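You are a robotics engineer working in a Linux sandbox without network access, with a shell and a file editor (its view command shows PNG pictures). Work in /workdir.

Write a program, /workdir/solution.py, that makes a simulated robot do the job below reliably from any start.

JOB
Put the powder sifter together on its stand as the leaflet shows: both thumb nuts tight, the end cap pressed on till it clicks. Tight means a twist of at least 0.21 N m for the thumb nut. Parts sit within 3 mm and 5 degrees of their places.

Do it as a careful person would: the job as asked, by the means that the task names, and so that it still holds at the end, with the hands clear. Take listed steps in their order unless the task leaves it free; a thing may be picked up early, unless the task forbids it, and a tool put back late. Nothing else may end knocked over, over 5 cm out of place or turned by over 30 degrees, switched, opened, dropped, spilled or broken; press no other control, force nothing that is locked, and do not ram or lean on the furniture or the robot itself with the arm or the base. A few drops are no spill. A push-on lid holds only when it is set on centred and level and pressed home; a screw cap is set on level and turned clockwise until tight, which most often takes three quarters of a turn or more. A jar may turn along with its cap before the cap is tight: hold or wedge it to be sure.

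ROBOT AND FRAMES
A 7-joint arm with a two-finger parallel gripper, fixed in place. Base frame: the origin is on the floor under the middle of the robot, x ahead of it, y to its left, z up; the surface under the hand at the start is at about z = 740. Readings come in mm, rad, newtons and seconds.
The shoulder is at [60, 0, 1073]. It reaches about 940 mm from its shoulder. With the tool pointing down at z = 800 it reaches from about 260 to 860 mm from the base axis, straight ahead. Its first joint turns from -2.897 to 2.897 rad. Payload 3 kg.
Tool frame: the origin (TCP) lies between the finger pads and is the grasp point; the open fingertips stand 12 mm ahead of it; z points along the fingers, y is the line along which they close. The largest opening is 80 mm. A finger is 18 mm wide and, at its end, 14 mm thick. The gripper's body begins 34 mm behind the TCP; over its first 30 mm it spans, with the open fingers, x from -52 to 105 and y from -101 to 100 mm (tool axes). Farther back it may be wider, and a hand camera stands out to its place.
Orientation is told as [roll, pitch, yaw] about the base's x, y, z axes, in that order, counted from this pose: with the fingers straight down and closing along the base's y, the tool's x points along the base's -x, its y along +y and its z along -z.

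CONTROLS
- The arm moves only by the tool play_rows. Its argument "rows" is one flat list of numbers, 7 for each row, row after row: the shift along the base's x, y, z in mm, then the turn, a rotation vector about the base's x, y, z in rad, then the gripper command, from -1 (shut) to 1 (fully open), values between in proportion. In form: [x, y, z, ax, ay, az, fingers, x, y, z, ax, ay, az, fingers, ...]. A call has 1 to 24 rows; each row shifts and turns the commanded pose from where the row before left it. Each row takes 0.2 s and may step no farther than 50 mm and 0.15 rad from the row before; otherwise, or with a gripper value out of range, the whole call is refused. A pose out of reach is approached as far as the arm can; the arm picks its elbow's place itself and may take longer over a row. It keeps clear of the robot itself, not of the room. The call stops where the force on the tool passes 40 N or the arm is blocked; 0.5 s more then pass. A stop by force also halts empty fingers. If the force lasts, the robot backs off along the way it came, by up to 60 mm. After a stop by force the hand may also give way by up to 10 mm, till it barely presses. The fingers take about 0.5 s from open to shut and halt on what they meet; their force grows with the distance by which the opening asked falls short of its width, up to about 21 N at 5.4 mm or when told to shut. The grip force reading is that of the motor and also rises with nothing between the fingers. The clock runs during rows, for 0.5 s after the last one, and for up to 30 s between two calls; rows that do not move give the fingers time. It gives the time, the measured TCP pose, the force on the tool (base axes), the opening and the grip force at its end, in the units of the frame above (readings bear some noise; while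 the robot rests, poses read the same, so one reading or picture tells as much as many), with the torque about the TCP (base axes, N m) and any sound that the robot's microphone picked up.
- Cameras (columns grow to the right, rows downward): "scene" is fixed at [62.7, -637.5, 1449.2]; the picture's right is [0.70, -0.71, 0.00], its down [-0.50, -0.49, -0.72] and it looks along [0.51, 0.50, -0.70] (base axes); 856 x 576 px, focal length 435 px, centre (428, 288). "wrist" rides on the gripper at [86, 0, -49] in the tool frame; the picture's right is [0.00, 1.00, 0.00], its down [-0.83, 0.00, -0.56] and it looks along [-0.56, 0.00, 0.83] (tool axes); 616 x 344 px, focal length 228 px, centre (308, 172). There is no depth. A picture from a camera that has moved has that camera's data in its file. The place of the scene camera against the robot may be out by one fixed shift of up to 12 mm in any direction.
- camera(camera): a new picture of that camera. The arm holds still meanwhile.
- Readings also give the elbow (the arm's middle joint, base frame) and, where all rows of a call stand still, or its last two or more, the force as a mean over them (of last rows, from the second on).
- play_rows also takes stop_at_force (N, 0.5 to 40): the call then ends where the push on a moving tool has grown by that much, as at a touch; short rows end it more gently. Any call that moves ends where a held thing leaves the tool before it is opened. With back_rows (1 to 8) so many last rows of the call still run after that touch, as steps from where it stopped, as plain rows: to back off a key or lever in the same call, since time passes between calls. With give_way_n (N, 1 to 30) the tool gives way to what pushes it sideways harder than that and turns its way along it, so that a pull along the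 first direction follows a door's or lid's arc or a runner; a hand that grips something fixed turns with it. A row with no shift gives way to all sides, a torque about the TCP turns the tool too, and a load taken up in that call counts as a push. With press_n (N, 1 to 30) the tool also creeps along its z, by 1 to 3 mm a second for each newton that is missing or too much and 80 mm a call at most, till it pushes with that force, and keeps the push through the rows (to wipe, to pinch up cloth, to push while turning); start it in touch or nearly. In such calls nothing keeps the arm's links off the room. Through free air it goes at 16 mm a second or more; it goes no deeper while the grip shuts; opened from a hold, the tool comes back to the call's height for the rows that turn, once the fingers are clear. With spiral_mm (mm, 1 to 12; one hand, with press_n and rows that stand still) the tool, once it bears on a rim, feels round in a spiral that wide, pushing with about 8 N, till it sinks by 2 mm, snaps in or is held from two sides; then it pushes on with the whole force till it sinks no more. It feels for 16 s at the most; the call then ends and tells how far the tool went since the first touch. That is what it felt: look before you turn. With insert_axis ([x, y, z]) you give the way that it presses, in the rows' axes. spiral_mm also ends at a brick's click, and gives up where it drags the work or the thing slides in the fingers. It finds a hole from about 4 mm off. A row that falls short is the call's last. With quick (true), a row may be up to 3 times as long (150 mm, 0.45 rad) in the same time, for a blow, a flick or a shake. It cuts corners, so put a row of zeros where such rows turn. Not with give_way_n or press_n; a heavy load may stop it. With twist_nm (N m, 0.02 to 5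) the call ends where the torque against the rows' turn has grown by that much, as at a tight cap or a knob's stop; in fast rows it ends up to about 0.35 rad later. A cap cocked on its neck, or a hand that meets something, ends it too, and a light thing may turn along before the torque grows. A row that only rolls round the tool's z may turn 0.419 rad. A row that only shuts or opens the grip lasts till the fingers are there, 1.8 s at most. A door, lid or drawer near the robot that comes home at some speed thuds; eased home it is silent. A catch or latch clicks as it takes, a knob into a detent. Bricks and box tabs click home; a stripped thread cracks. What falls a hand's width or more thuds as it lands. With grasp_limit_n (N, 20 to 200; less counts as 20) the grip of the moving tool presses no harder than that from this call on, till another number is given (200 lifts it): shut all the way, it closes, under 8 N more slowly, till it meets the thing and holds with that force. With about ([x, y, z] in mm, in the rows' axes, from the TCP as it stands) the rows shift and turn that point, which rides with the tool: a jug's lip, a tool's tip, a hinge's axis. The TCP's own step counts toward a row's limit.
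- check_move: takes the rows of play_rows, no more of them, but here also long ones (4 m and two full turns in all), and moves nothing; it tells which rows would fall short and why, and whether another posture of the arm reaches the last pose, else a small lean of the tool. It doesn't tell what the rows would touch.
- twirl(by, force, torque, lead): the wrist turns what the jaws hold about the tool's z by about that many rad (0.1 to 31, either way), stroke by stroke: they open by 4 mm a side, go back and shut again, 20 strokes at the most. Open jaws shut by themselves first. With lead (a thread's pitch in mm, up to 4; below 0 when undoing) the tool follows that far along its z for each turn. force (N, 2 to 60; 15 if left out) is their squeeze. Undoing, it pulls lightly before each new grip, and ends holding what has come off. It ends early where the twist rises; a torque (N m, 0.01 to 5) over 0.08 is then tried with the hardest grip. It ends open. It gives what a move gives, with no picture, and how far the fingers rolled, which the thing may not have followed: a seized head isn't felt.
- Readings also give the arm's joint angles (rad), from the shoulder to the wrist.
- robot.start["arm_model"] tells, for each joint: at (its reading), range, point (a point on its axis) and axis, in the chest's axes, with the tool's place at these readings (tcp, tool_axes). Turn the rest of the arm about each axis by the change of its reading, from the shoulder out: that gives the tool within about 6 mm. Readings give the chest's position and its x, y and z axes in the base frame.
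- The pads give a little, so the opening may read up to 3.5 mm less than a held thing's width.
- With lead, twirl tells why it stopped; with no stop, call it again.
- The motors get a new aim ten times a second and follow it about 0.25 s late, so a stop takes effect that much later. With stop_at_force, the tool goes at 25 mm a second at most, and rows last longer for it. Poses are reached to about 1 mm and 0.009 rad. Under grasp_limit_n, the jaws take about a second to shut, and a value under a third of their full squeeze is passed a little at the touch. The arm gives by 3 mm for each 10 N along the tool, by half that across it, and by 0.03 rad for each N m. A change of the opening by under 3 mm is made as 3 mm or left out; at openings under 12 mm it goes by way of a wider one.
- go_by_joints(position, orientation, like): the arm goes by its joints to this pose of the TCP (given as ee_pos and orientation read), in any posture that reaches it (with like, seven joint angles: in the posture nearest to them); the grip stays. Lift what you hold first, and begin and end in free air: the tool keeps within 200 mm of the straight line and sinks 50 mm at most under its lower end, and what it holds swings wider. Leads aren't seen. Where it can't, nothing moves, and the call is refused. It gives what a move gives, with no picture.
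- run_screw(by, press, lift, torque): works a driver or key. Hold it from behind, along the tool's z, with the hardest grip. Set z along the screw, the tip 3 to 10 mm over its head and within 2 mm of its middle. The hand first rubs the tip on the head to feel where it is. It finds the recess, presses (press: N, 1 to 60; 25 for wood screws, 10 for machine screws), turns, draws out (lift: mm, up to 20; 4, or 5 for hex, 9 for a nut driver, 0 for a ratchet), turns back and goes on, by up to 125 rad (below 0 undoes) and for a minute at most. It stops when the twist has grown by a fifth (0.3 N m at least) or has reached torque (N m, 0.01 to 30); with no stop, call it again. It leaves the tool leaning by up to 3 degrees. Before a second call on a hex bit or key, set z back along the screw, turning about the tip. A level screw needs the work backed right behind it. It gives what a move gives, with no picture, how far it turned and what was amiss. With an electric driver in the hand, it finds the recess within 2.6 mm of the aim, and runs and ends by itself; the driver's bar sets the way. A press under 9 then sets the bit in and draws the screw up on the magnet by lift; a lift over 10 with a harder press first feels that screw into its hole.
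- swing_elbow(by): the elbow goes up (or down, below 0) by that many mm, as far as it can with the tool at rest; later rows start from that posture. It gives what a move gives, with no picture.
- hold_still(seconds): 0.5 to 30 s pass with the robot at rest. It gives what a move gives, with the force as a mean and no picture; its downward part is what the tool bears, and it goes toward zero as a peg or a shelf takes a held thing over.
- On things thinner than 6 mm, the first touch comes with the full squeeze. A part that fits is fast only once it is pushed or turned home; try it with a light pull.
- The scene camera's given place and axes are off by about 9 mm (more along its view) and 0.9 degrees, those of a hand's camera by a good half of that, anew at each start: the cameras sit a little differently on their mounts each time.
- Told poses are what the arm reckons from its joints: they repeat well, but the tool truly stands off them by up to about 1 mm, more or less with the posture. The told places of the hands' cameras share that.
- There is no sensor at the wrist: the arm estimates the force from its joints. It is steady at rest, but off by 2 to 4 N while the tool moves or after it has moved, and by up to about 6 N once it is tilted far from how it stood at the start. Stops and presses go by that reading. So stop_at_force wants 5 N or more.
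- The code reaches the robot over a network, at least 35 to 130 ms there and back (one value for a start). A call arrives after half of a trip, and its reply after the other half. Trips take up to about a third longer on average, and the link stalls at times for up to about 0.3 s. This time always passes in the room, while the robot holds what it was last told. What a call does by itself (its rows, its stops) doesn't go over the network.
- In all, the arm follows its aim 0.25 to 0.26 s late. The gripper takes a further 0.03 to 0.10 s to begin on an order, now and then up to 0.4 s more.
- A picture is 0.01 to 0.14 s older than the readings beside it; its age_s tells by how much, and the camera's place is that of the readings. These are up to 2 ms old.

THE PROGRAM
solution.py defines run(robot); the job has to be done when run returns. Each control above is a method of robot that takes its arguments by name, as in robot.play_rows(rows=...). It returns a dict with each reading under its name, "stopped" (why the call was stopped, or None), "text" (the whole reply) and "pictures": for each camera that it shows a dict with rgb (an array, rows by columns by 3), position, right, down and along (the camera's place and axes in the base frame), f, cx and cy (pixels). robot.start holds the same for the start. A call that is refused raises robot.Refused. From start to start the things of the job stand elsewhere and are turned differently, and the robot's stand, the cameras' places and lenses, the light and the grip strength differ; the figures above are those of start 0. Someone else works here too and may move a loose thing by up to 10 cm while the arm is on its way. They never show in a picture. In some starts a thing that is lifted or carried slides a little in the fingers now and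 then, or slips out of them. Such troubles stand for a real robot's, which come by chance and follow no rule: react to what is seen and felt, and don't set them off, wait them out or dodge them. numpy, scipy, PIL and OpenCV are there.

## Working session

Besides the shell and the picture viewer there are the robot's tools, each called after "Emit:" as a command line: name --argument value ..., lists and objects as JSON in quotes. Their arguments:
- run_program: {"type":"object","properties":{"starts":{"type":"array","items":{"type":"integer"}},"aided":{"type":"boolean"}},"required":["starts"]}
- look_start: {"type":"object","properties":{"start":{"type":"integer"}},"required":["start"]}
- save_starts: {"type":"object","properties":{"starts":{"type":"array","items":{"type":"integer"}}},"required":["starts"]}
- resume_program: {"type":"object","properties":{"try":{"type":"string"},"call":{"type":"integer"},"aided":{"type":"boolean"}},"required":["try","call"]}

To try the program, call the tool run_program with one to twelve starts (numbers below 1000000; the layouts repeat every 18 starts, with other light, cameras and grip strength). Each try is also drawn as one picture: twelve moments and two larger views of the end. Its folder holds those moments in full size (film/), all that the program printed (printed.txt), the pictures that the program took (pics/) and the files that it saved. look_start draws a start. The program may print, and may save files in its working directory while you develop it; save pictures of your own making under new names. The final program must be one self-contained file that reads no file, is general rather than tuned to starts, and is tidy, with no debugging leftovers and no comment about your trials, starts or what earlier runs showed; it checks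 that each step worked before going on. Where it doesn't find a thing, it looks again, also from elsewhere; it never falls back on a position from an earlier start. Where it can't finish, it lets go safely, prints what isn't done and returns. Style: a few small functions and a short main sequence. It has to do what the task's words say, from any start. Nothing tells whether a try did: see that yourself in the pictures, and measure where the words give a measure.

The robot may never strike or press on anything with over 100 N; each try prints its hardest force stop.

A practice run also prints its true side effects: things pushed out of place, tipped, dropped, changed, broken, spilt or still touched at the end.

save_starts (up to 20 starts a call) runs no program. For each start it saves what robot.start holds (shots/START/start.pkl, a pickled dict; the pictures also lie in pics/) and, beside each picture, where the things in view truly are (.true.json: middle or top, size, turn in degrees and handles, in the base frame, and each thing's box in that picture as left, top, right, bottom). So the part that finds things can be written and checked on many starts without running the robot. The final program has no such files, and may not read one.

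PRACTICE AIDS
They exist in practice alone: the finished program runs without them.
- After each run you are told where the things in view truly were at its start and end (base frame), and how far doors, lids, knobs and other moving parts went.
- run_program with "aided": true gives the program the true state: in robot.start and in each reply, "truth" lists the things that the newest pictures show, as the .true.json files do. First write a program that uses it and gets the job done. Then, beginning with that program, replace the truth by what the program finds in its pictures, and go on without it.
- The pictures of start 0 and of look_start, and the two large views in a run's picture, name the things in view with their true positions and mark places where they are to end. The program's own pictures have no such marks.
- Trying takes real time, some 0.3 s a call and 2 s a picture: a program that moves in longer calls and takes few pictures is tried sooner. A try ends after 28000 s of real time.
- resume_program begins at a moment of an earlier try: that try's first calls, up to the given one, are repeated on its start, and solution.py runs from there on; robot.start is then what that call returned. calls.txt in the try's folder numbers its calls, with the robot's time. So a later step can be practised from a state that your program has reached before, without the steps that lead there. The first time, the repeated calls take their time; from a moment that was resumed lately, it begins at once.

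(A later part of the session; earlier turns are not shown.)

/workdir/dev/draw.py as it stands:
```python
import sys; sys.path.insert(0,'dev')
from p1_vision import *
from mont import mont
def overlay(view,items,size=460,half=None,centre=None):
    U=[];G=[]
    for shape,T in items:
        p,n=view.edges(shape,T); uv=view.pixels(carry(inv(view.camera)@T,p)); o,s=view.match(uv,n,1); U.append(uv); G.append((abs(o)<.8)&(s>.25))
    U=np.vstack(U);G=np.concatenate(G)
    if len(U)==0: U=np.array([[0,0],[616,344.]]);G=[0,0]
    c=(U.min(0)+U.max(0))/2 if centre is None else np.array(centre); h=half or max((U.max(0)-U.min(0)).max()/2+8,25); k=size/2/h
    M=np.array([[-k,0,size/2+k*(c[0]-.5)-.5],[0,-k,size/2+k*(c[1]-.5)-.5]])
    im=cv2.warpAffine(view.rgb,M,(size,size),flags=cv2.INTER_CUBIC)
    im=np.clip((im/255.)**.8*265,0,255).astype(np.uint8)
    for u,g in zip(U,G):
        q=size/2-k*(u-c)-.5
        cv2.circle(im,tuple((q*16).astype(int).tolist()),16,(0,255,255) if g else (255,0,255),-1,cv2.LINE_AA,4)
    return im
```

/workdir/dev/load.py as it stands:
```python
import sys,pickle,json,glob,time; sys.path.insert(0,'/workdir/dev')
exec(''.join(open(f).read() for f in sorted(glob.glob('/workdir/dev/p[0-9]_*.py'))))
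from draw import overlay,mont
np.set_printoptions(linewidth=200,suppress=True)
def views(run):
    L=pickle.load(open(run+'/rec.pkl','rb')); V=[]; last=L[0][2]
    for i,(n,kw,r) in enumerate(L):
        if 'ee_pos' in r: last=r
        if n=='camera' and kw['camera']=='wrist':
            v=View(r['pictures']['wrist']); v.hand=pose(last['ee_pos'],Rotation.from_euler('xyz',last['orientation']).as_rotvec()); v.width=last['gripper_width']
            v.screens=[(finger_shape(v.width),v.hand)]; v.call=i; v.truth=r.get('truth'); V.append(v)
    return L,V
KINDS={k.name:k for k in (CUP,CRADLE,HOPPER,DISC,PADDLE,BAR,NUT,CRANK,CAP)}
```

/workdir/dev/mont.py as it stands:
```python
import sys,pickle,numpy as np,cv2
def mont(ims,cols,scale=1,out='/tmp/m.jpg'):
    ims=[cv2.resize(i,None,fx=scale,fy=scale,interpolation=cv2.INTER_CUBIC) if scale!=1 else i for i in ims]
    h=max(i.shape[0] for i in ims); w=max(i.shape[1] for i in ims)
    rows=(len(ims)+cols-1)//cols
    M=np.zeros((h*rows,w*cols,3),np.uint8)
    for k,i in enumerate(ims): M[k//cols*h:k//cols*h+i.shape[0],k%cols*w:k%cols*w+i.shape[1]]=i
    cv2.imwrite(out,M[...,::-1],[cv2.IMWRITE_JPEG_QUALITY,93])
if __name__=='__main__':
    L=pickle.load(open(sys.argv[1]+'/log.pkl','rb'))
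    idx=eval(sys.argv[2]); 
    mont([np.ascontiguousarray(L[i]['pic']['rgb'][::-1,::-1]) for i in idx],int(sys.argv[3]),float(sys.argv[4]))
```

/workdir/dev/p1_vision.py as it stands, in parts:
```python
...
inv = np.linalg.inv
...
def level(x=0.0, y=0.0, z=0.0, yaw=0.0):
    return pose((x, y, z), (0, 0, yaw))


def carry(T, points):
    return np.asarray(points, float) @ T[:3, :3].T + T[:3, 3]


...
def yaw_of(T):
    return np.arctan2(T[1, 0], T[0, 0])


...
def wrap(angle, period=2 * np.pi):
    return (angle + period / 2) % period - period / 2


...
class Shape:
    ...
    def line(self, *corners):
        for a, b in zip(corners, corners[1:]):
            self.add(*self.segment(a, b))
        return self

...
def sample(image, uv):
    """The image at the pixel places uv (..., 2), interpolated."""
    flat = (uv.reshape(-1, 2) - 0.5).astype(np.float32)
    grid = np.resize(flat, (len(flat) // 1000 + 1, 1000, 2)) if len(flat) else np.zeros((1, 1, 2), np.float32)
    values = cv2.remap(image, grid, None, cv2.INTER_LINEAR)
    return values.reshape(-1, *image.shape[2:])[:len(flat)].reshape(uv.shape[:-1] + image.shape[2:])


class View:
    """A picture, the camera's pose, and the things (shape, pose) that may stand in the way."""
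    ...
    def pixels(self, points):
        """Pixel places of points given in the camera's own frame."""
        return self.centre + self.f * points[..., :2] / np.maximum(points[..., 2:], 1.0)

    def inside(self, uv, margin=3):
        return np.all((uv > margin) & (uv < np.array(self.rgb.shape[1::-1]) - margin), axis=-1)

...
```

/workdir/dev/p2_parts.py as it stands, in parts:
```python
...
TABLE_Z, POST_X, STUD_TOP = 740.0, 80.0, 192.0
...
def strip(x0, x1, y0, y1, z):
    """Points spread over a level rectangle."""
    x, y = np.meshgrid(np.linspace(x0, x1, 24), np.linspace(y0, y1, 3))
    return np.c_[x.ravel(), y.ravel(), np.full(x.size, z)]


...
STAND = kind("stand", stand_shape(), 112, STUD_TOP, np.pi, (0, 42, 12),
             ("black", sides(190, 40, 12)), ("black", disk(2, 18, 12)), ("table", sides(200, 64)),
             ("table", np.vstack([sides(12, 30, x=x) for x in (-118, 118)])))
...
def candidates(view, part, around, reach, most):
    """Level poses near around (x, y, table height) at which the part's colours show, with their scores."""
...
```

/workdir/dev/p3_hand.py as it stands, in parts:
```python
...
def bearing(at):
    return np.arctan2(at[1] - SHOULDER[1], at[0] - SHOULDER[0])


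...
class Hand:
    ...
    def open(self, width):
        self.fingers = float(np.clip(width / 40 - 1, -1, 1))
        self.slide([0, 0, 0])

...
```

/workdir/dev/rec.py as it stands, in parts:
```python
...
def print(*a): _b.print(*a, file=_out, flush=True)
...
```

```bash
cd /workdir
python3 - <<'EOF'
import sys; sys.path.insert(0,'dev')
from mont import mont
import cv2,glob
ims=[cv2.imread(glob.glob(f'shots/{s}/pics/*scene.png')[0])[...,::-1][60:460,100:800] for s in (1,10,12,16,3,7)]
mont(ims,2,1.1)
EOF
cat runs/008_start17/log.txt | cut -c1-170
```

```text
mount [1.4 2.9 0.2] [ -6.5 -12.2   8.9] [479.4 169.5 740.5] 0.89
  found bridge bar [588. -14.] 0.97
  found sieve disc [373. -11.] 0.95
  found sifter crank [ 510. -234.] 0.9
  found sifter hopper [443. 535.] 0.88
  found thumb nut [471.  -5.] 0.84
  found catch cup [383. 298.] 0.8
  found hopper cradle [587. 320.] 0.78
  found sifter paddle [ 378. -182.] 0.78
  found end cap [717. -11.] 0.76
  found thumb nut [408. 372.] 0.65
catch cup 18
  approach [-0.2 -0.1 -0.2] [382.7 298.7 740.5] 0.76 0.71 twist 1.17 lean 0.0
  down None [ 0.4 -0.4  0.1]
  width 53.5 [-0.8  1.   1.5]
  held [ 0.6  0.1 -0.3] [-0.1  0.  -0. ] 0.73 [0.1  0.05 0.07] [0.1  0.09 1.72] w 
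  width 53.5 [ 0.1  0.2 -2.8]
  held [ 1.   0.3 -0.4] [-0.2 -0.2 -0. ] 0.69 [0.12 0.05 0.07] [0.1  0.1  1.72] w 
  held [-0.4  0.   0.4] [ 0.1 -0.1  0. ] 0.69 [0.11 0.05 0.07] [0.09 0.09 1.72] w 
  drift [-0.3  0.5 -0. ] 0.87 [0.04 0.03 0.08] mark 8.4 twist 0.67
  off [0.5 0.5 9.5]
  seated stopped in row 10: the force on the tool changed by as much as was asked; the commanded pose now lies on the row's line, as far along as the tool got [0.5 0.5 0.
  held [-0.  -0.2 -0.1] [-0.   0.1 -0. ] 0.8 [0.08 0.04 0.05] [0.09 0.08 1.72] w 
  rests [-0.8 -0.2 11.9] 0.83
hopper cradle 42
  approach [-0.1  0.1 -0.2] [586.2 321.1 739.6] 0.61 0.52 twist 1.83 lean 0.0
  down None [-0.5  0.3  0.4]
  width 10.5 [-0.7 -0.1 -0.1]
  held [-0.2 -0.1  0.2] [-0.1 -0.8 -0.5] 0.48 [0.09 0.07 0.13] [0.09 0.09 0.08] w 
  width 10.5 [-1.1 -1.1 -0.8]
  held [-0.3 -0.1  0.3] [-0.2 -1.  -0.8] 0.4 [0.09 0.09 0.13] [0.1  0.1  0.07] w 
  held [ 0.2  0.  -0.6] [ 0.6 -0.1 -0.2] 0.55 [0.08 0.06 0.12] [0.09 0.08 0.07] w 
  drift [-0.5  0.3 -0.3] 0.82 [0.06 0.04 0.18] mark 13.7 twist 1.23
  off [-0.4 -0.1 90.4]
  seated stopped in row 22: the force on the tool changed by as much as was asked; the commanded pose now lies on the row's line, as far along as the tool got [ 0.4 -0.5 
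  held [-0.3  0.1  0.2] [ 0.2 -1.2 -0.5] 0.57 [0.08 0.06 0.12] [0.11 0.09 0.08] w 
  rests [  0.    0.2 104.4] 0.57
sifter hopper 62
  approach [-0.   0.4 -0.5] [442.5 536.8 739.3] 0.94 0.94 twist 0.5 lean 0.0
  down None [ 0.4 -0.6  0.1]
  width 3.5 [1.2 0.6 0.4]
  held [ 0.4 -0.7  0.6] [-0.3 -0.1 -0.4] 0.68 [0.97 0.05 0.1 ] [0.08 0.09 1.32] w 
  width 3.5 [-0.4  0.6 -2.4]
  held [ 0.2 -0.2  0.4] [-0.6 -0.9 -0.5] 0.46 [0.78 0.07 0.15] [0.11 0.09 1.07] w 
  held [-0.  -0.4  0.5] [-0.1 -0.3 -0. ] 0.55 [0.78 0.06 0.13] [0.11 0.08 1.07] w 
  drift [-0.8  0.5 -0.9] 0.67 [0.06 0.04 0.12] mark 16.5 twist 1.23
  base [-0.3 -0.2  0. ] 0.72 -0.1
  off [ 0.4 -0.1 17.1]
  seated stopped in row 12: the force on the tool changed by as much as was asked; the commanded pose now lies on the row's line, as far along as the tool got [ 0.6 -0.1 
  held [ 0.1 -0.2 -0.2] [ 0.4  1.2 -0.2] 0.95 [0.78 0.05 0.08] [0.06 0.06 1.08] w 
  rests [ 0.5  0.2 87.3] 0.95
sieve disc 83
  approach [-0.1  0.3  0.2] [373.2 -10.  740.3] 0.9 0.92 twist 0.56 lean 0.0
  down None [0.1 0.3 0.2]
  width 7.8 [ 0.7 -0.9  1.6]
  held [0.2 0.3 0.1] [-0.1 -0.1 -0. ] 0.89 [0.06 0.07 0.07] [0.11 0.17 1.72] w 
  width 7.8 [ 0.1 -0.4 -2.8]
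  held [0.4 0.7 0.1] [-0.2 -0.  -0. ] 0.85 [0.07 0.06 0.07] [0.1  0.17 1.72] w 
  held [-0.1 -0.2 -0.3] [-0.   0.1  0. ] 0.88 [0.07 0.07 0.08] [0.11 0.18 1.72] w 
  drift [-0.6  0.1 -0.8] 0.78 [0.04 0.03 0.11] mark 18.0 twist 0.49
  base [-0.  0. -0.] 0.96 0.0
  off [-0.3 -0.2 44. ]
  seated stopped in row 24: the force on the tool changed by as much as was asked; the commanded pose now lies on the row's line, as far along as the tool got [ 0.1 -0.1 
  held [ 0.1 -0.2  0.5] [ 0.1  0.2 -0. ] 0.81 [0.6  0.13 0.29] [0.15 0.24 1.72] w 
  rests [  1.    0.7 120.2] 0.9
sifter paddle 104
  approach [ 0.1 -0.1 -0.3] [ 378.2 -179.3  752.1] 0.94 0.94 twist 0.55 lean 0.0
  down None [ 0.1 -0.   0.2]
  width 8.9 [ 1.2 -0.4  0.6]
  held [0.4 0.7 0.2] [-0.3 -0.2  0.1] 0.91 [0.25 0.04 0.14] [0.08 0.2  0.12] w 
  width 8.9 [ 1.  -0.4 -2.2]
  held [0.5 0.5 0.3] [-0.3 -0.3  0.1] 0.89 [0.27 0.04 0.15] [0.08 0.21 0.12] w 
  held [ 0.  -0.  -0.3] [0.2 0.2 0.1] 0.9 [0.28 0.04 0.17] [0.09 0.22 0.12] w 
  drift [ 0.   0.1 -1.2] 0.81 [0.04 0.03 0.08] mark 16.9 twist -0.03
  base [-0.5 -0.3  0. ] 0.85 0.0
  off [ 0.3  0.3 36.9]
  seated stopped in row 21: the force on the tool changed by as much as was asked; the commanded pose now lies on the row's line, as far along as the tool got [0.1 0.4 1.
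  held [ 0.4  0.1 -0.1] [ 0.1 -0.3  0.1] 0.81 [0.36 0.05 0.2 ] [0.12 0.28 0.19] w 
  rests [  0.6   1.8 124.4] 0.84
bridge bar 127
  approach [ 0.4  0.1 -0.2] [587.8 -13.  739.9] 0.91 0.94 twist 1.77 lean 0.0
  down None [ 0.7 -0.   0.2]
  width 23.8 [-0.2 -0.1  0.5]
  held [ 0.  -0.2 -0.2] [-0. -0. -0.] 0.94 [0.06 0.09 0.1 ] [1.01 0.12 0.03] w 
  width 23.8 [ 0.2  1.4 -2.3]
  held [ 0.4  0.2 -0.1] [ 0.8 -0.   0. ] 0.94 [0.08 0.13 0.1 ] [1.51 0.12 0.03] w 
  held [ 0.2  0.  -0.3] [-1.8  0.1 -0. ] 0.9 [0.07 0.12 0.1 ] [1.4  0.12 0.03] w 
  drift [-0.4  0.1 -1.1] 0.89 [0.04 0.08 0.11] mark 16.6 twist 1.19
  off [-0.  -0.6 36.2]
  seated stopped in row 5: the force on the tool changed by as much as was asked; the commanded pose now lies on the row's line, as far along as the tool got [0.5 0.1 0.7
  held [-0.1 -0.   0.2] [-0.6 -0.1  0. ] 0.99 [0.11 0.16 0.12] [1.79 0.12 0.03] w 
  rests [ -0.4   0.4 164.7] 0.96
thumb nut 149
  approach [ 0.1  0.4 -0.9] [470.4  -4.6 739.6] 0.77 0.68 twist 1.06 lean 0.0
  down None [-0.6  0.4  0.5]
  width 27.5 [ 2.1 -1.3  0.9]
  held [0.7 0.2 0.1] [-0.1 -0.4  0. ] 0.54 [0.31 0.08 0.2 ] [0.5  0.4  1.72] w 
  width 27.5 [ 1.4  1.5 -2.9]
  held [0.7 0.7 0.1] [ 0.9 -1.3  0. ] 0.56 [0.3  0.07 0.21] [0.67 0.49 1.72] w 
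  held [ 0.  -0.6  0. ] [-0.5  2.2 -0. ] 0.67 [0.28 0.08 0.19] [0.47 0.33 1.72] w 
  drift [-0.7 -0.4 -0.7] 0.69 [0.04 0.04 0.08] mark 18.0 twist 0.5
  off [ 0.4 -0.2 19.9]
  seated stopped in row 9: the force on the tool changed by as much as was asked; the commanded pose now lies on the row's line, as far along as the tool got [1.1 0.6 8.1
  held [0.5 0.  0. ] [-0.3  1.6  0. ] 0.71 [0.32 0.08 0.22] [0.47 0.35 1.72] w 
Traceback (most recent call last):
  File "solution.py", line 942, in run
    try: _run(rec)
         ~~~~^^^^^
  File "solution.py", line 918, in run
    place(bench, job, pick(bench, job))
    ~~~~~^^^^^^^^^^^^^^^^^^^^^^^^^^^^^^
  File "solution.py", line 905, in place
    raise Trouble("stuck")
<run_path>.Trouble: stuck
```

View /tmp/m.jpg

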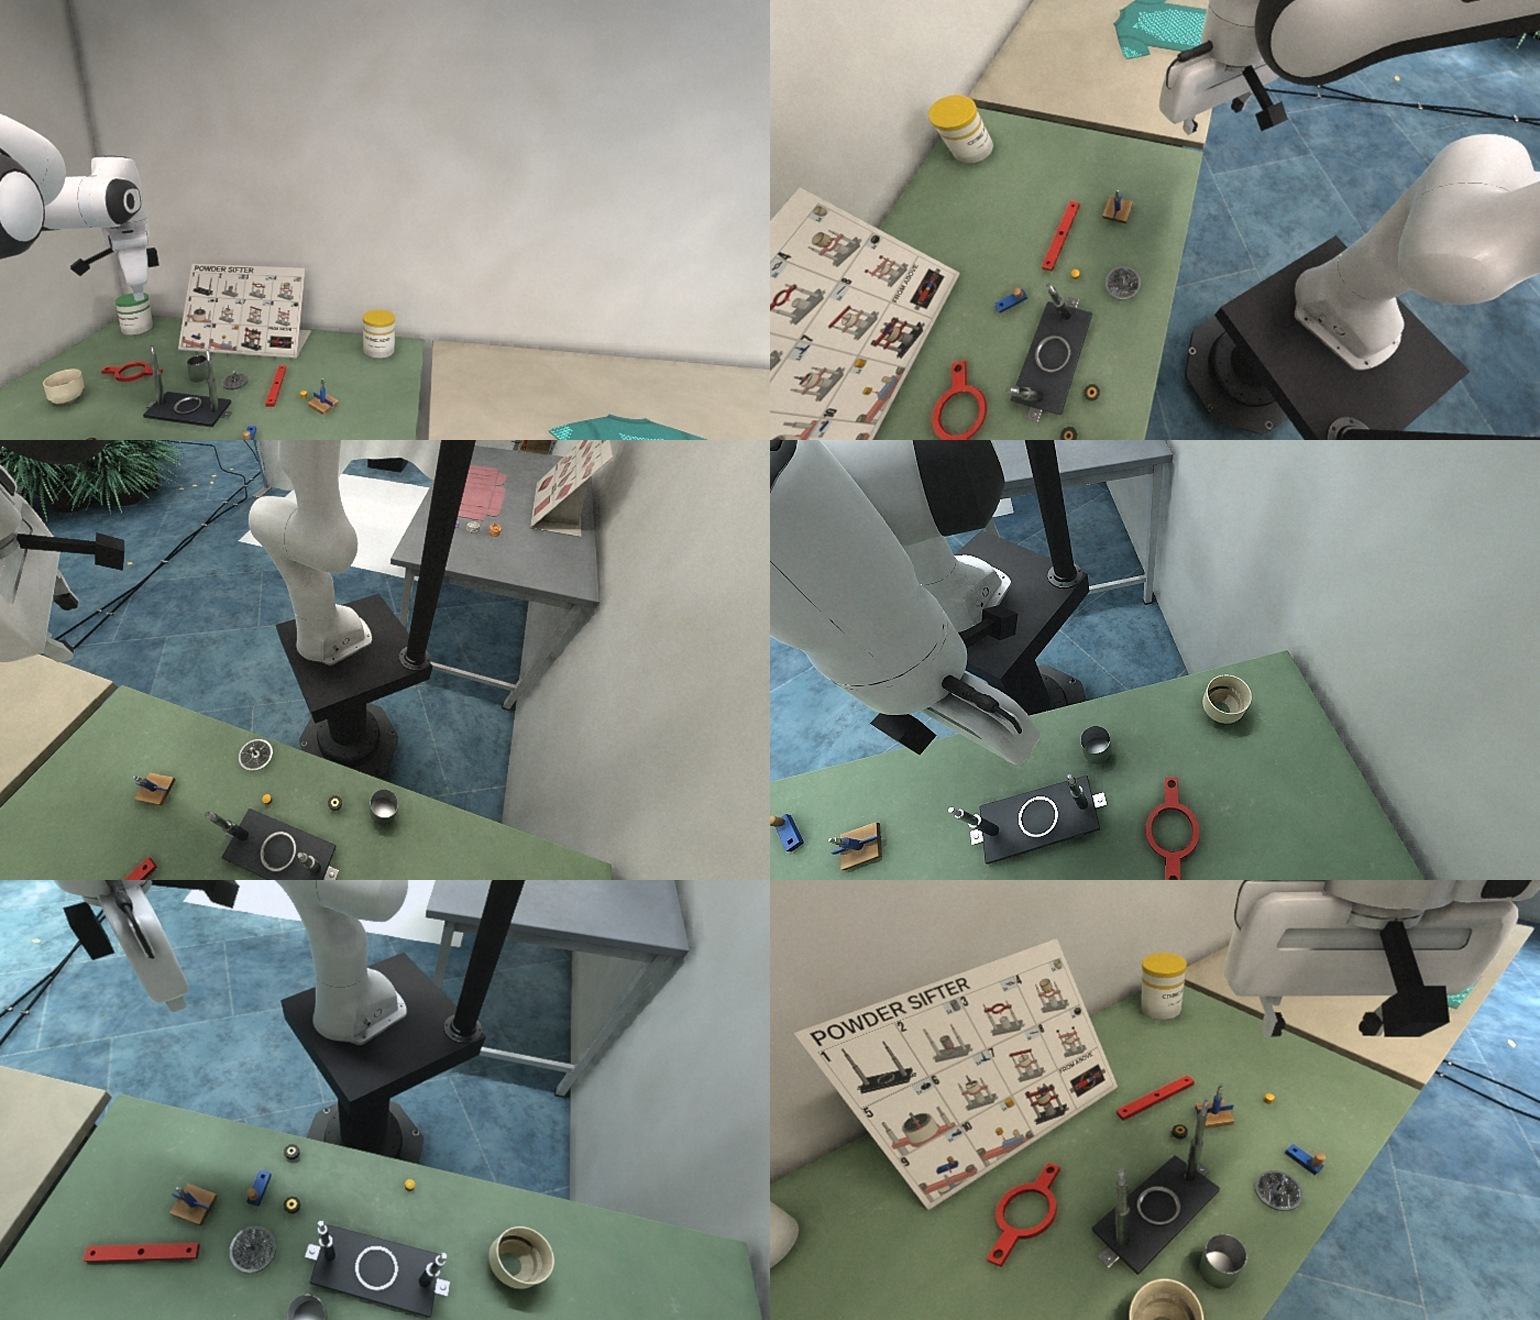

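```bash
cd /workdir && cat > /tmp/lay.py <<'EOF'
exec(open('dev/load.py').read())
import collections
out={}
for s in range(18):
    st=pickle.load(open(f'shots/{s}/start.pkl','rb'))
    T={}
    for ss in (s,s+18):
      for f in glob.glob(f'shots/{ss}/pics/*.true.json'):
        j=json.load(open(f)); j=j if isinstance(j,list) else j.get('things',j)
        for t in j:
            key=(t['name'],tuple(np.round(np.array(t.get('middle',t.get('top')))[:2]/20)))
            T[key]=t
    if s==0: print(list(T.values())[0])
    vs=[View(p) for p in st['pictures'].values()]
    found=[f for v in vs for f in candidates(v,STAND,(0,0,TABLE_Z),900,1)]
    sc,S=max(found,key=lambda f:f[0]); S=S@level(yaw=np.pi*(np.sin(yaw_of(S)-bearing(S[:3,3]))>0))
    out[s]=(S,list(T.values()))
    print(s,S[:2,3].round(),round(np.degrees(yaw_of(S))),' '.join(f"{t['name'].split()[-1]}({p[0]:.0f},{p[1]:.0f})"+(f"/{wrap(np.radians(t.get('turn',t.get('turn_deg',0)))-yaw_of(S))*57.3:.0f}" if t['name']=='leaflet' else '') for t in T.values() for p in [carry(inv(S),t.get('middle',t.get('top')))]))
pickle.dump(out,open('dev/layouts.pkl','wb'))
EOF
python3 /tmp/lay.py
```

```text
Traceback (most recent call last):
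  File "/tmp/lay.py", line 11, in <module>
    key=(t['name'],tuple(np.round(np.array(t.get('middle',t.get('top')))[:2]/20)))
                                  ~~~~~~~~~~~~~~~~~~~~~~~~~~~~~~~~~~~~~~^^^^
IndexError: too many indices for array: array is 0-dimensional, but 1 were indexed
```

```bash
cd /workdir && python3 -c "
import json,glob
j=json.load(open(glob.glob('shots/7/pics/*scene*.true.json')[0])); print(type(j)); 
for t in (j if isinstance(j,list) else j['things'])[-3:]: print(t)"
```

```text
<class 'dict'>
{'name': 'thumb nut', 'centre': [521.0, 410.0, 748.0], 'size': [29.0, 29.0, 16.0], 'yaw': 27.0, 'tilt': 0, 'foot_top_z': [740.0, 756.0], 'box': [465, 282, 480, 296]}
{'name': 'end cap', 'centre': [613.0, 217.0, 748.0], 'size': [18.0, 18.0, 15.0], 'yaw': 2.0, 'tilt': 0, 'foot_top_z': [740.0, 755.0], 'box': [549, 254, 559, 264]}
{'name': 'peg block', 'centre': [572.0, 336.0, 754.0], 'size': [60.0, 60.0, 28.0], 'yaw': -80.0, 'tilt': 0, 'foot_top_z': [740.0, 768.0], 'box': [486, 260, 522, 286]}
```

```bash
cd /workdir && sed -i "s/t.get('middle',t.get('top'))/t['centre']/g; s/t.get('turn',t.get('turn_deg',0))/t['yaw']/; s/if s==0: print(list(T.values())\[0\])/if s==7: print([(t['name'],t['size']) for t in T.values()])/" /tmp/lay.py && python3 /tmp/lay.py
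```

```text
0 [ 595. -295.] -135 cup(32,-119) cradle(-264,15) hopper(-159,-130) disc(278,-118) paddle(339,-6) bar(248,206) crank(240,60) nut(177,-82) nut(46,113) cap(232,-11)
1 [365. 525.] -45 cup(-66,145) cradle(-285,128) hopper(-369,-22) disc(55,142) paddle(345,86) bar(187,143) crank(203,-69) nut(-161,-163) nut(25,-165) cap(281,113)
2 [275. 460.] -45 cup(-151,-107) cradle(-273,141) hopper(-272,-21) disc(220,134) paddle(331,-61) bar(266,218) crank(-10,227) nut(-30,125) nut(-159,31) cap(132,-75)
3 [300. 535.] -45 cup(79,88) cradle(-187,88) hopper(-219,-76) disc(207,10) paddle(339,-36) bar(385,64) crank(237,-96) nut(203,-179) nut(167,-79) cap(-29,-170) block(339,-36)
4 [363. 517.] -49 cup(-401,-109) cradle(-127,131) hopper(-234,-5) disc(75,-112) paddle(322,-101) bar(140,139) crank(185,-73) nut(-160,-108) nut(-151,-56) cap(48,96) block(322,-102)
5 [295. 510.] -45 cup(17,-130) cradle(-90,169) hopper(-242,-4) disc(220,-123) paddle(343,-2) bar(108,179) crank(277,107) nut(-329,15) nut(160,-36) cap(-31,92) block(343,-2)
6 [330. 490.] -45 cup(-128,-90) cradle(-236,93) hopper(-322,-73) disc(131,124) paddle(246,-73) bar(309,205) crank(-52,196) nut(-53,-147) nut(227,58) cap(131,-136) block(246,-73)
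[('catch cup', [55.0, 55.0, 60.0]), ('hopper cradle', [186.0, 94.0, 12.0]), ('sifter hopper', [86.0, 86.0, 72.0]), ('sieve disc', [78.0, 78.0, 38.0]), ('sifter paddle', [74.0, 16.0, 72.0]), ('bridge bar', [186.0, 24.0, 12.0]), ('sifter crank', [64.0, 22.0, 39.0]), ('thumb nut', [29.0, 29.0, 16.0]), ('thumb nut', [29.0, 29.0, 16.0]), ('end cap', [18.0, 18.0, 15.0]), ('peg block', [60.0, 60.0, 28.0])]
7 [375. 455.] -45 cup(-26,-135) cradle(-164,141) hopper(-144,-131) disc(156,-127) paddle(223,55) bar(179,168) crank(244,-128) nut(-372,51) nut(135,71) cap(336,-1) block(223,54)
8 [325. 415.] -45 cup(-53,-125) cradle(-188,90) hopper(-246,-110) disc(405,163) paddle(232,6) bar(239,179) crank(39,195) nut(86,-104) nut(-32,167) cap(380,6)
9 [260. 455.] -45 cup(-217,-44) cradle(-281,168) hopper(-351,-21) disc(120,169) paddle(344,-112) bar(439,137) crank(-2,198) nut(-138,-96) nut(-104,207) cap(217,131)
10 [235. 565.] -45 cup(-144,-130) cradle(-128,147) hopper(-317,83) disc(197,-80) paddle(377,-19) bar(277,91) crank(96,140) nut(-114,-61) nut(-35,-80) cap(188,27) block(377,-19)
11 [260. 500.] -45 cup(-220,-117) cradle(-200,73) hopper(-363,99) disc(88,148) paddle(341,-50) bar(385,110) crank(38,-153) nut(-11,125) nut(152,-124) cap(442,-66)
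12 [325. 480.] -45 cup(-175,-135) cradle(-295,175) hopper(-438,46) disc(143,-150) paddle(306,-2) bar(243,202) crank(90,159) nut(-76,-113) nut(-51,124) cap(64,-69) block(306,-2)
13 [523. 235.] -90 cup(103,97) cradle(-225,104) hopper(-111,-132) disc(207,-129) paddle(259,15) bar(281,256) crank(40,194) nut(-223,-155) nut(107,-129) cap(33,-93) block(259,15)
14 [260. 580.] -45 cup(-79,75) cradle(-252,-53) hopper(-123,-155) disc(342,-117) paddle(277,-19) bar(345,95) crank(167,58) nut(76,-108) nut(3,-121) cap(172,-32) block(277,-19)
15 [345. 395.] -45 cup(-73,-126) cradle(-257,36) hopper(-133,153) disc(228,101) paddle(340,118) bar(193,227) crank(-10,97) nut(-169,-7) nut(108,132) cap(241,-126)
16 [370. 435.] -45 cup(-154,-85) cradle(-246,98) hopper(-425,-98) disc(180,116) paddle(278,-31) bar(386,202) crank(401,-90) nut(49,191) nut(-12,173) cap(242,292) block(278,-31)
17 [473. 163.] -94 cup(-129,-99) cradle(-167,103) hopper(-371,-57) disc(179,-87) paddle(348,-71) bar(167,128) crank(410,56) nut(168,10) nut(-205,-80) cap(156,255)
```

```bash
cd /workdir && cat > /tmp/ortho.py <<'EOF'
exec(open('dev/load.py').read())
lay=pickle.load(open('dev/layouts.pkl','rb'))
ims=[]
for s in range(18):
    S=lay[s][0]
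    st=pickle.load(open(f'shots/{s}/start.pkl','rb'))
    st2=pickle.load(open(f'shots/{s+18}/start.pkl','rb'))
    vs=[View(p) for p in list(st['pictures'].values())+list(st2['pictures'].values())]
    X,Y=np.meshgrid(np.arange(-700,700,3.),np.arange(650,-250,-3.))
    P=carry(S,np.c_[X.ravel(),Y.ravel(),0*X.ravel()])
    best=None
    for v in vs:
        c=carry(inv(v.camera),P); uv=v.pixels(c); ok=v.inside(uv)&(c[:,2]>0)
        sc=(ok&(Y.ravel()>250)&(Y.ravel()<500)).sum()
        if best is None or sc>best[0]: best=(sc,np.where(ok[:,None],sample(v.rgb,uv),0).reshape(X.shape+(3,)).astype(np.uint8))
    im=best[1].copy()
    for y in (0,200,300,400): cv2.line(im,(0,(650-y)//3),(467,(650-y)//3),(0,0,255),1)
    for x in (-400,-200,0,200,400): cv2.line(im,((x+700)//3,0),((x+700)//3,300),(0,0,255),1)
    cv2.putText(im,str(s),(5,20),0,.7,(255,255,0),2)
    ims.append(im)
mont(ims,4,1)
EOF
python3 /tmp/ortho.py
```

```text
(no output)
```

View /tmp/m.jpg

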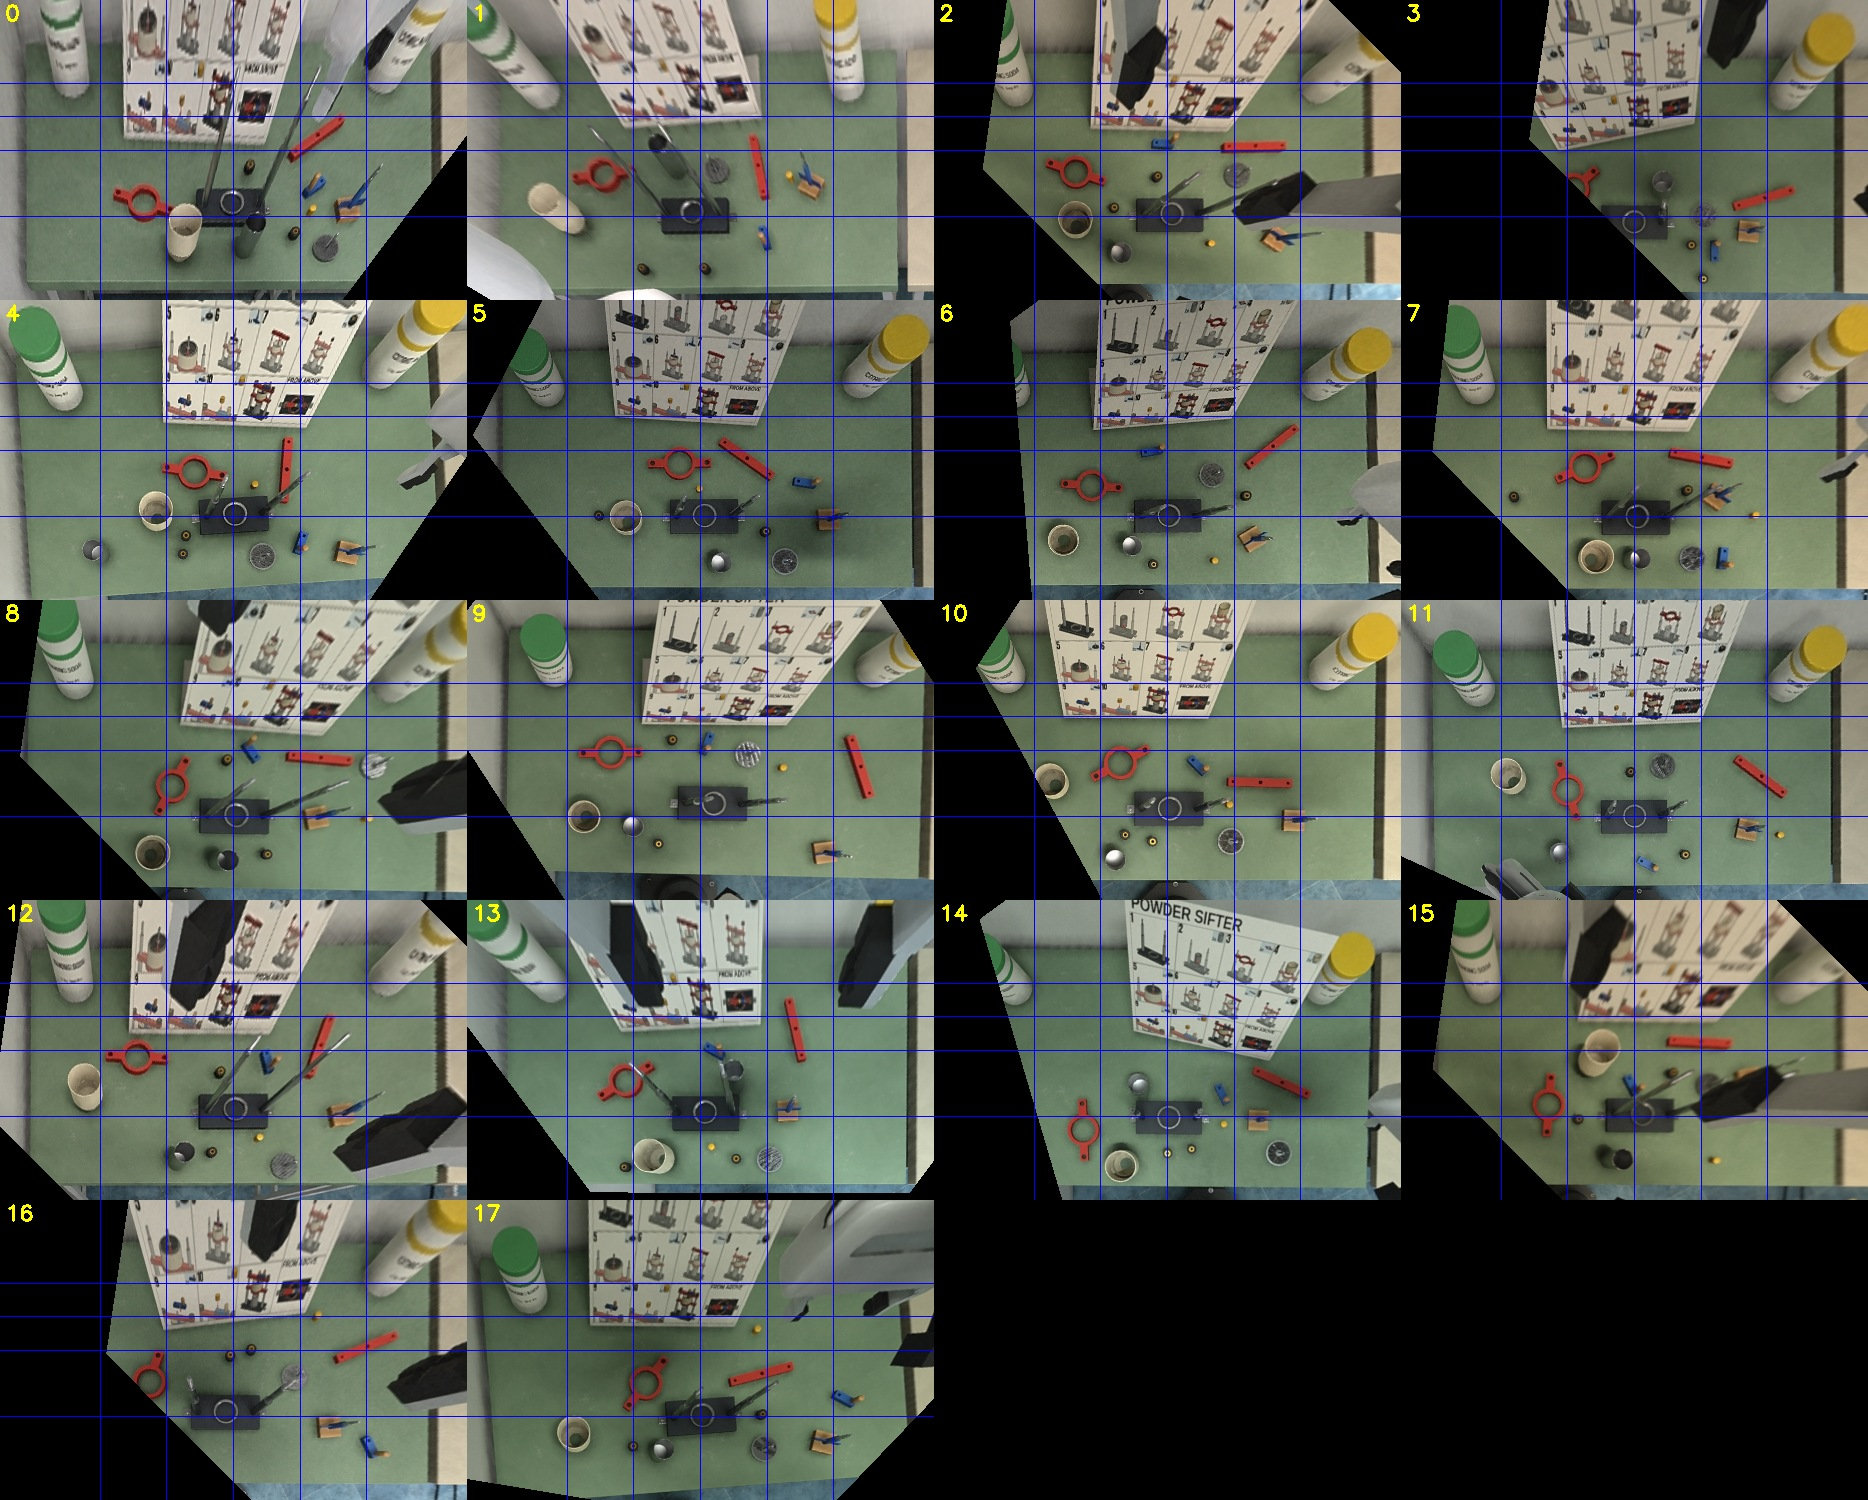

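```bash
cd /workdir && python3 - <<'EOF'
exec(open('dev/load.py').read())
lay=pickle.load(open('dev/layouts.pkl','rb'))
for f in glob.glob('shots/*/pics/*.true.json')+glob.glob('start0/pics/*.true.json')+glob.glob('runs/*/pics/*.true.json'):
    for t in json.load(open(f))['things']:
        if t['name'] not in KINDS and t['name']!='peg block': print(f,t); break
ims=[]
for run in ('runs/006_start0','runs/006_start2','runs/008_start17'):
    L,V=views(run)
    ims+=[V[i].rgb[::-1,::-1] for i in (0,5,6,7)]
    print([v.call for v in V[:9]])
mont(ims,4,0.75)
EOF
```

```text
Traceback (most recent call last):
  File "<stdin>", line 9, in <module>
IndexError: list index out of range
```

View /tmp/m.jpg

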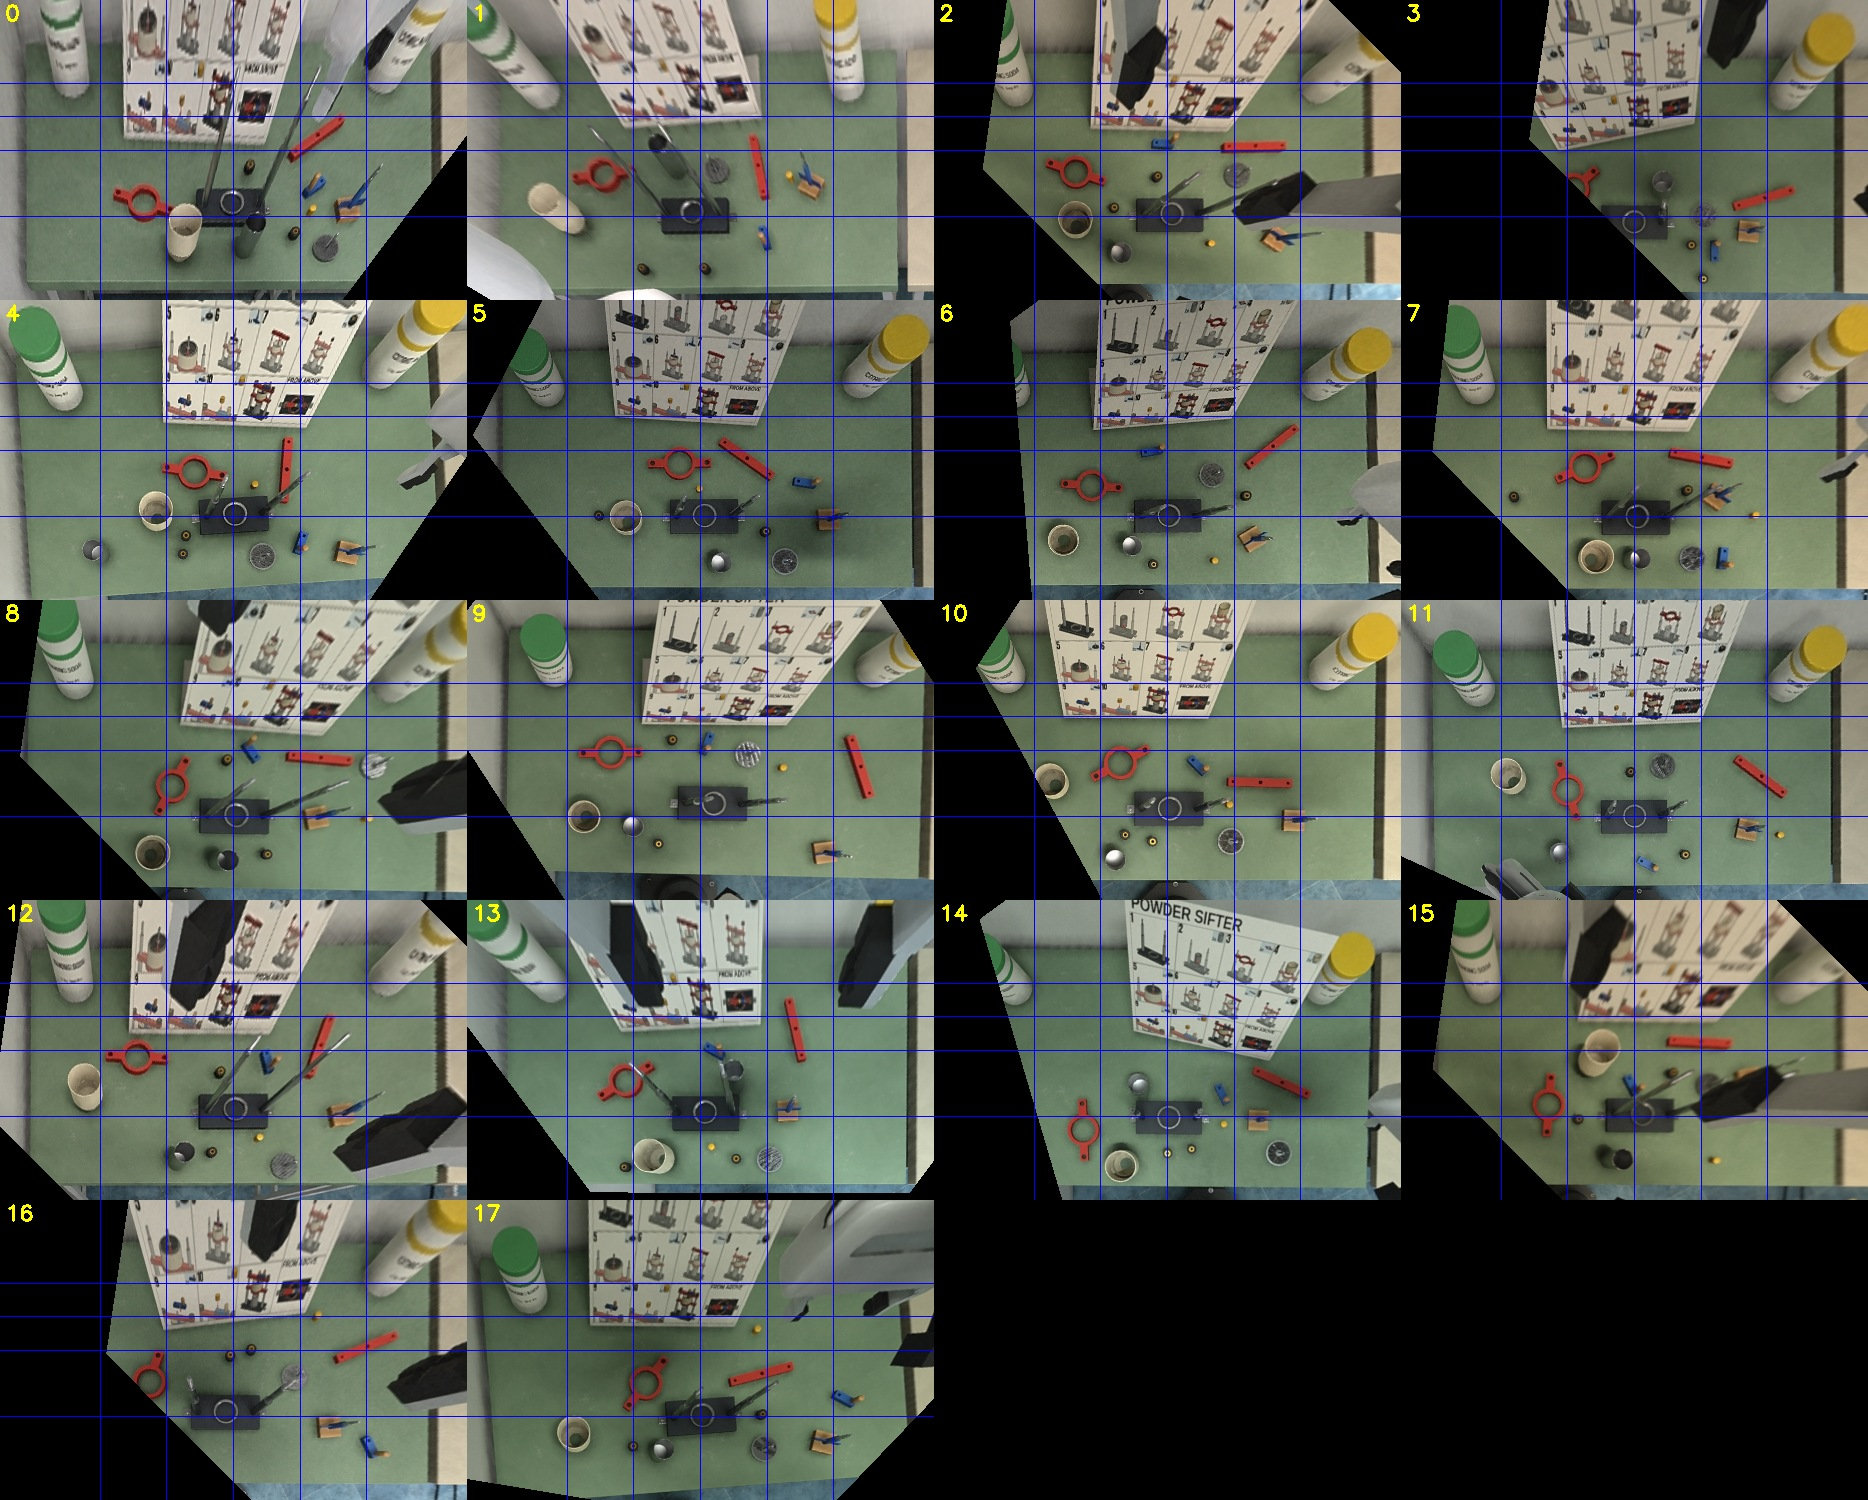

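```bash
cd /workdir && python3 - <<'EOF'
exec(open('dev/load.py').read())
ims=[]
for run in ('runs/006_start0','runs/006_start2','runs/008_start17'):
    L,V=views(run)
    print([v.call for v in V[:12]])
    n=min(len(V),8)
    ims+=[V[i].rgb[::-1,::-1] for i in (0,n-3,n-2,n-1)]
mont(ims,4,0.7)
EOF
```

```text
[2, 4, 6, 8, 10, 12, 14]
[2, 4, 6, 8, 10, 12, 14]
[2, 4, 6, 8, 10, 13, 15, 17, 19, 21, 27, 29]
```

View /tmp/m.jpg

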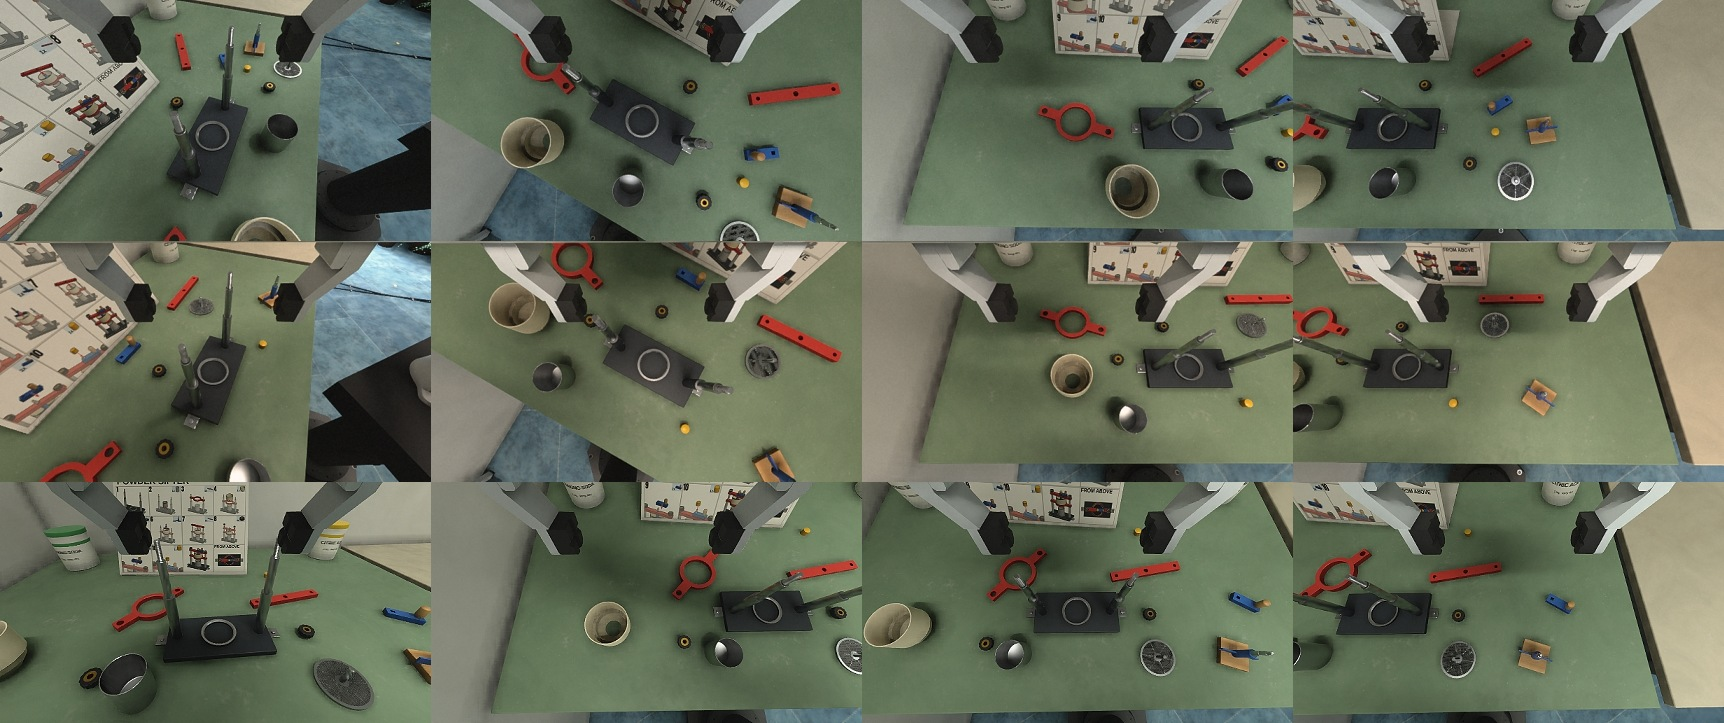

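```bash
cd /workdir && python3 - <<'EOF'
exec(open('dev/load.py').read())
L,V=views('runs/008_start17')
print([(i,v.call,v.width) for i,v in enumerate(V)])
ims=[V[i].rgb[::-1,::-1] for i in (16,17,19,20)]
mont(ims,2,1.5)
EOF
```

```text
[(0, 2, 79.9), (1, 4, 79.9), (2, 6, 79.9), (3, 8, 79.9), (4, 10, 79.9), (5, 13, 79.9), (6, 15, 79.9), (7, 17, 79.9), (8, 19, 75.9), (9, 21, 75.9), (10, 27, 53.5), (11, 29, 53.5), (12, 31, 53.5), (13, 38, 53.5), (14, 41, 64.5), (15, 43, 29.4), (16, 45, 29.4), (17, 49, 10.5), (18, 51, 10.5), (19, 53, 10.5), (20, 58, 10.5), (21, 61, 20.5), (22, 63, 23.5), (23, 65, 23.5), (24, 70, 3.5), (25, 72, 3.5), (26, 74, 3.5), (27, 79, 3.5), (28, 82, 12.4), (29, 84, 26.5), (30, 86, 26.5), (31, 90, 7.8), (32, 92, 7.8), (33, 94, 7.8), (34, 100, 7.8), (35, 103, 17.8), (36, 105, 27.8), (37, 107, 27.8), (38, 112, 8.9), (39, 114, 8.9), (40, 116, 8.9), (41, 123, 8.9), (42, 126, 20.0), (43, 128, 44.0), (44, 130, 44.0), (45, 136, 23.8), (46, 138, 23.8), (47, 140, 23.8), (48, 145, 23.8), (49, 148, 33.8), (50, 150, 47.8), (51, 152, 47.8), (52, 158, 27.5), (53, 160, 27.5), (54, 162, 27.5), (55, 166, 27.5)]
```

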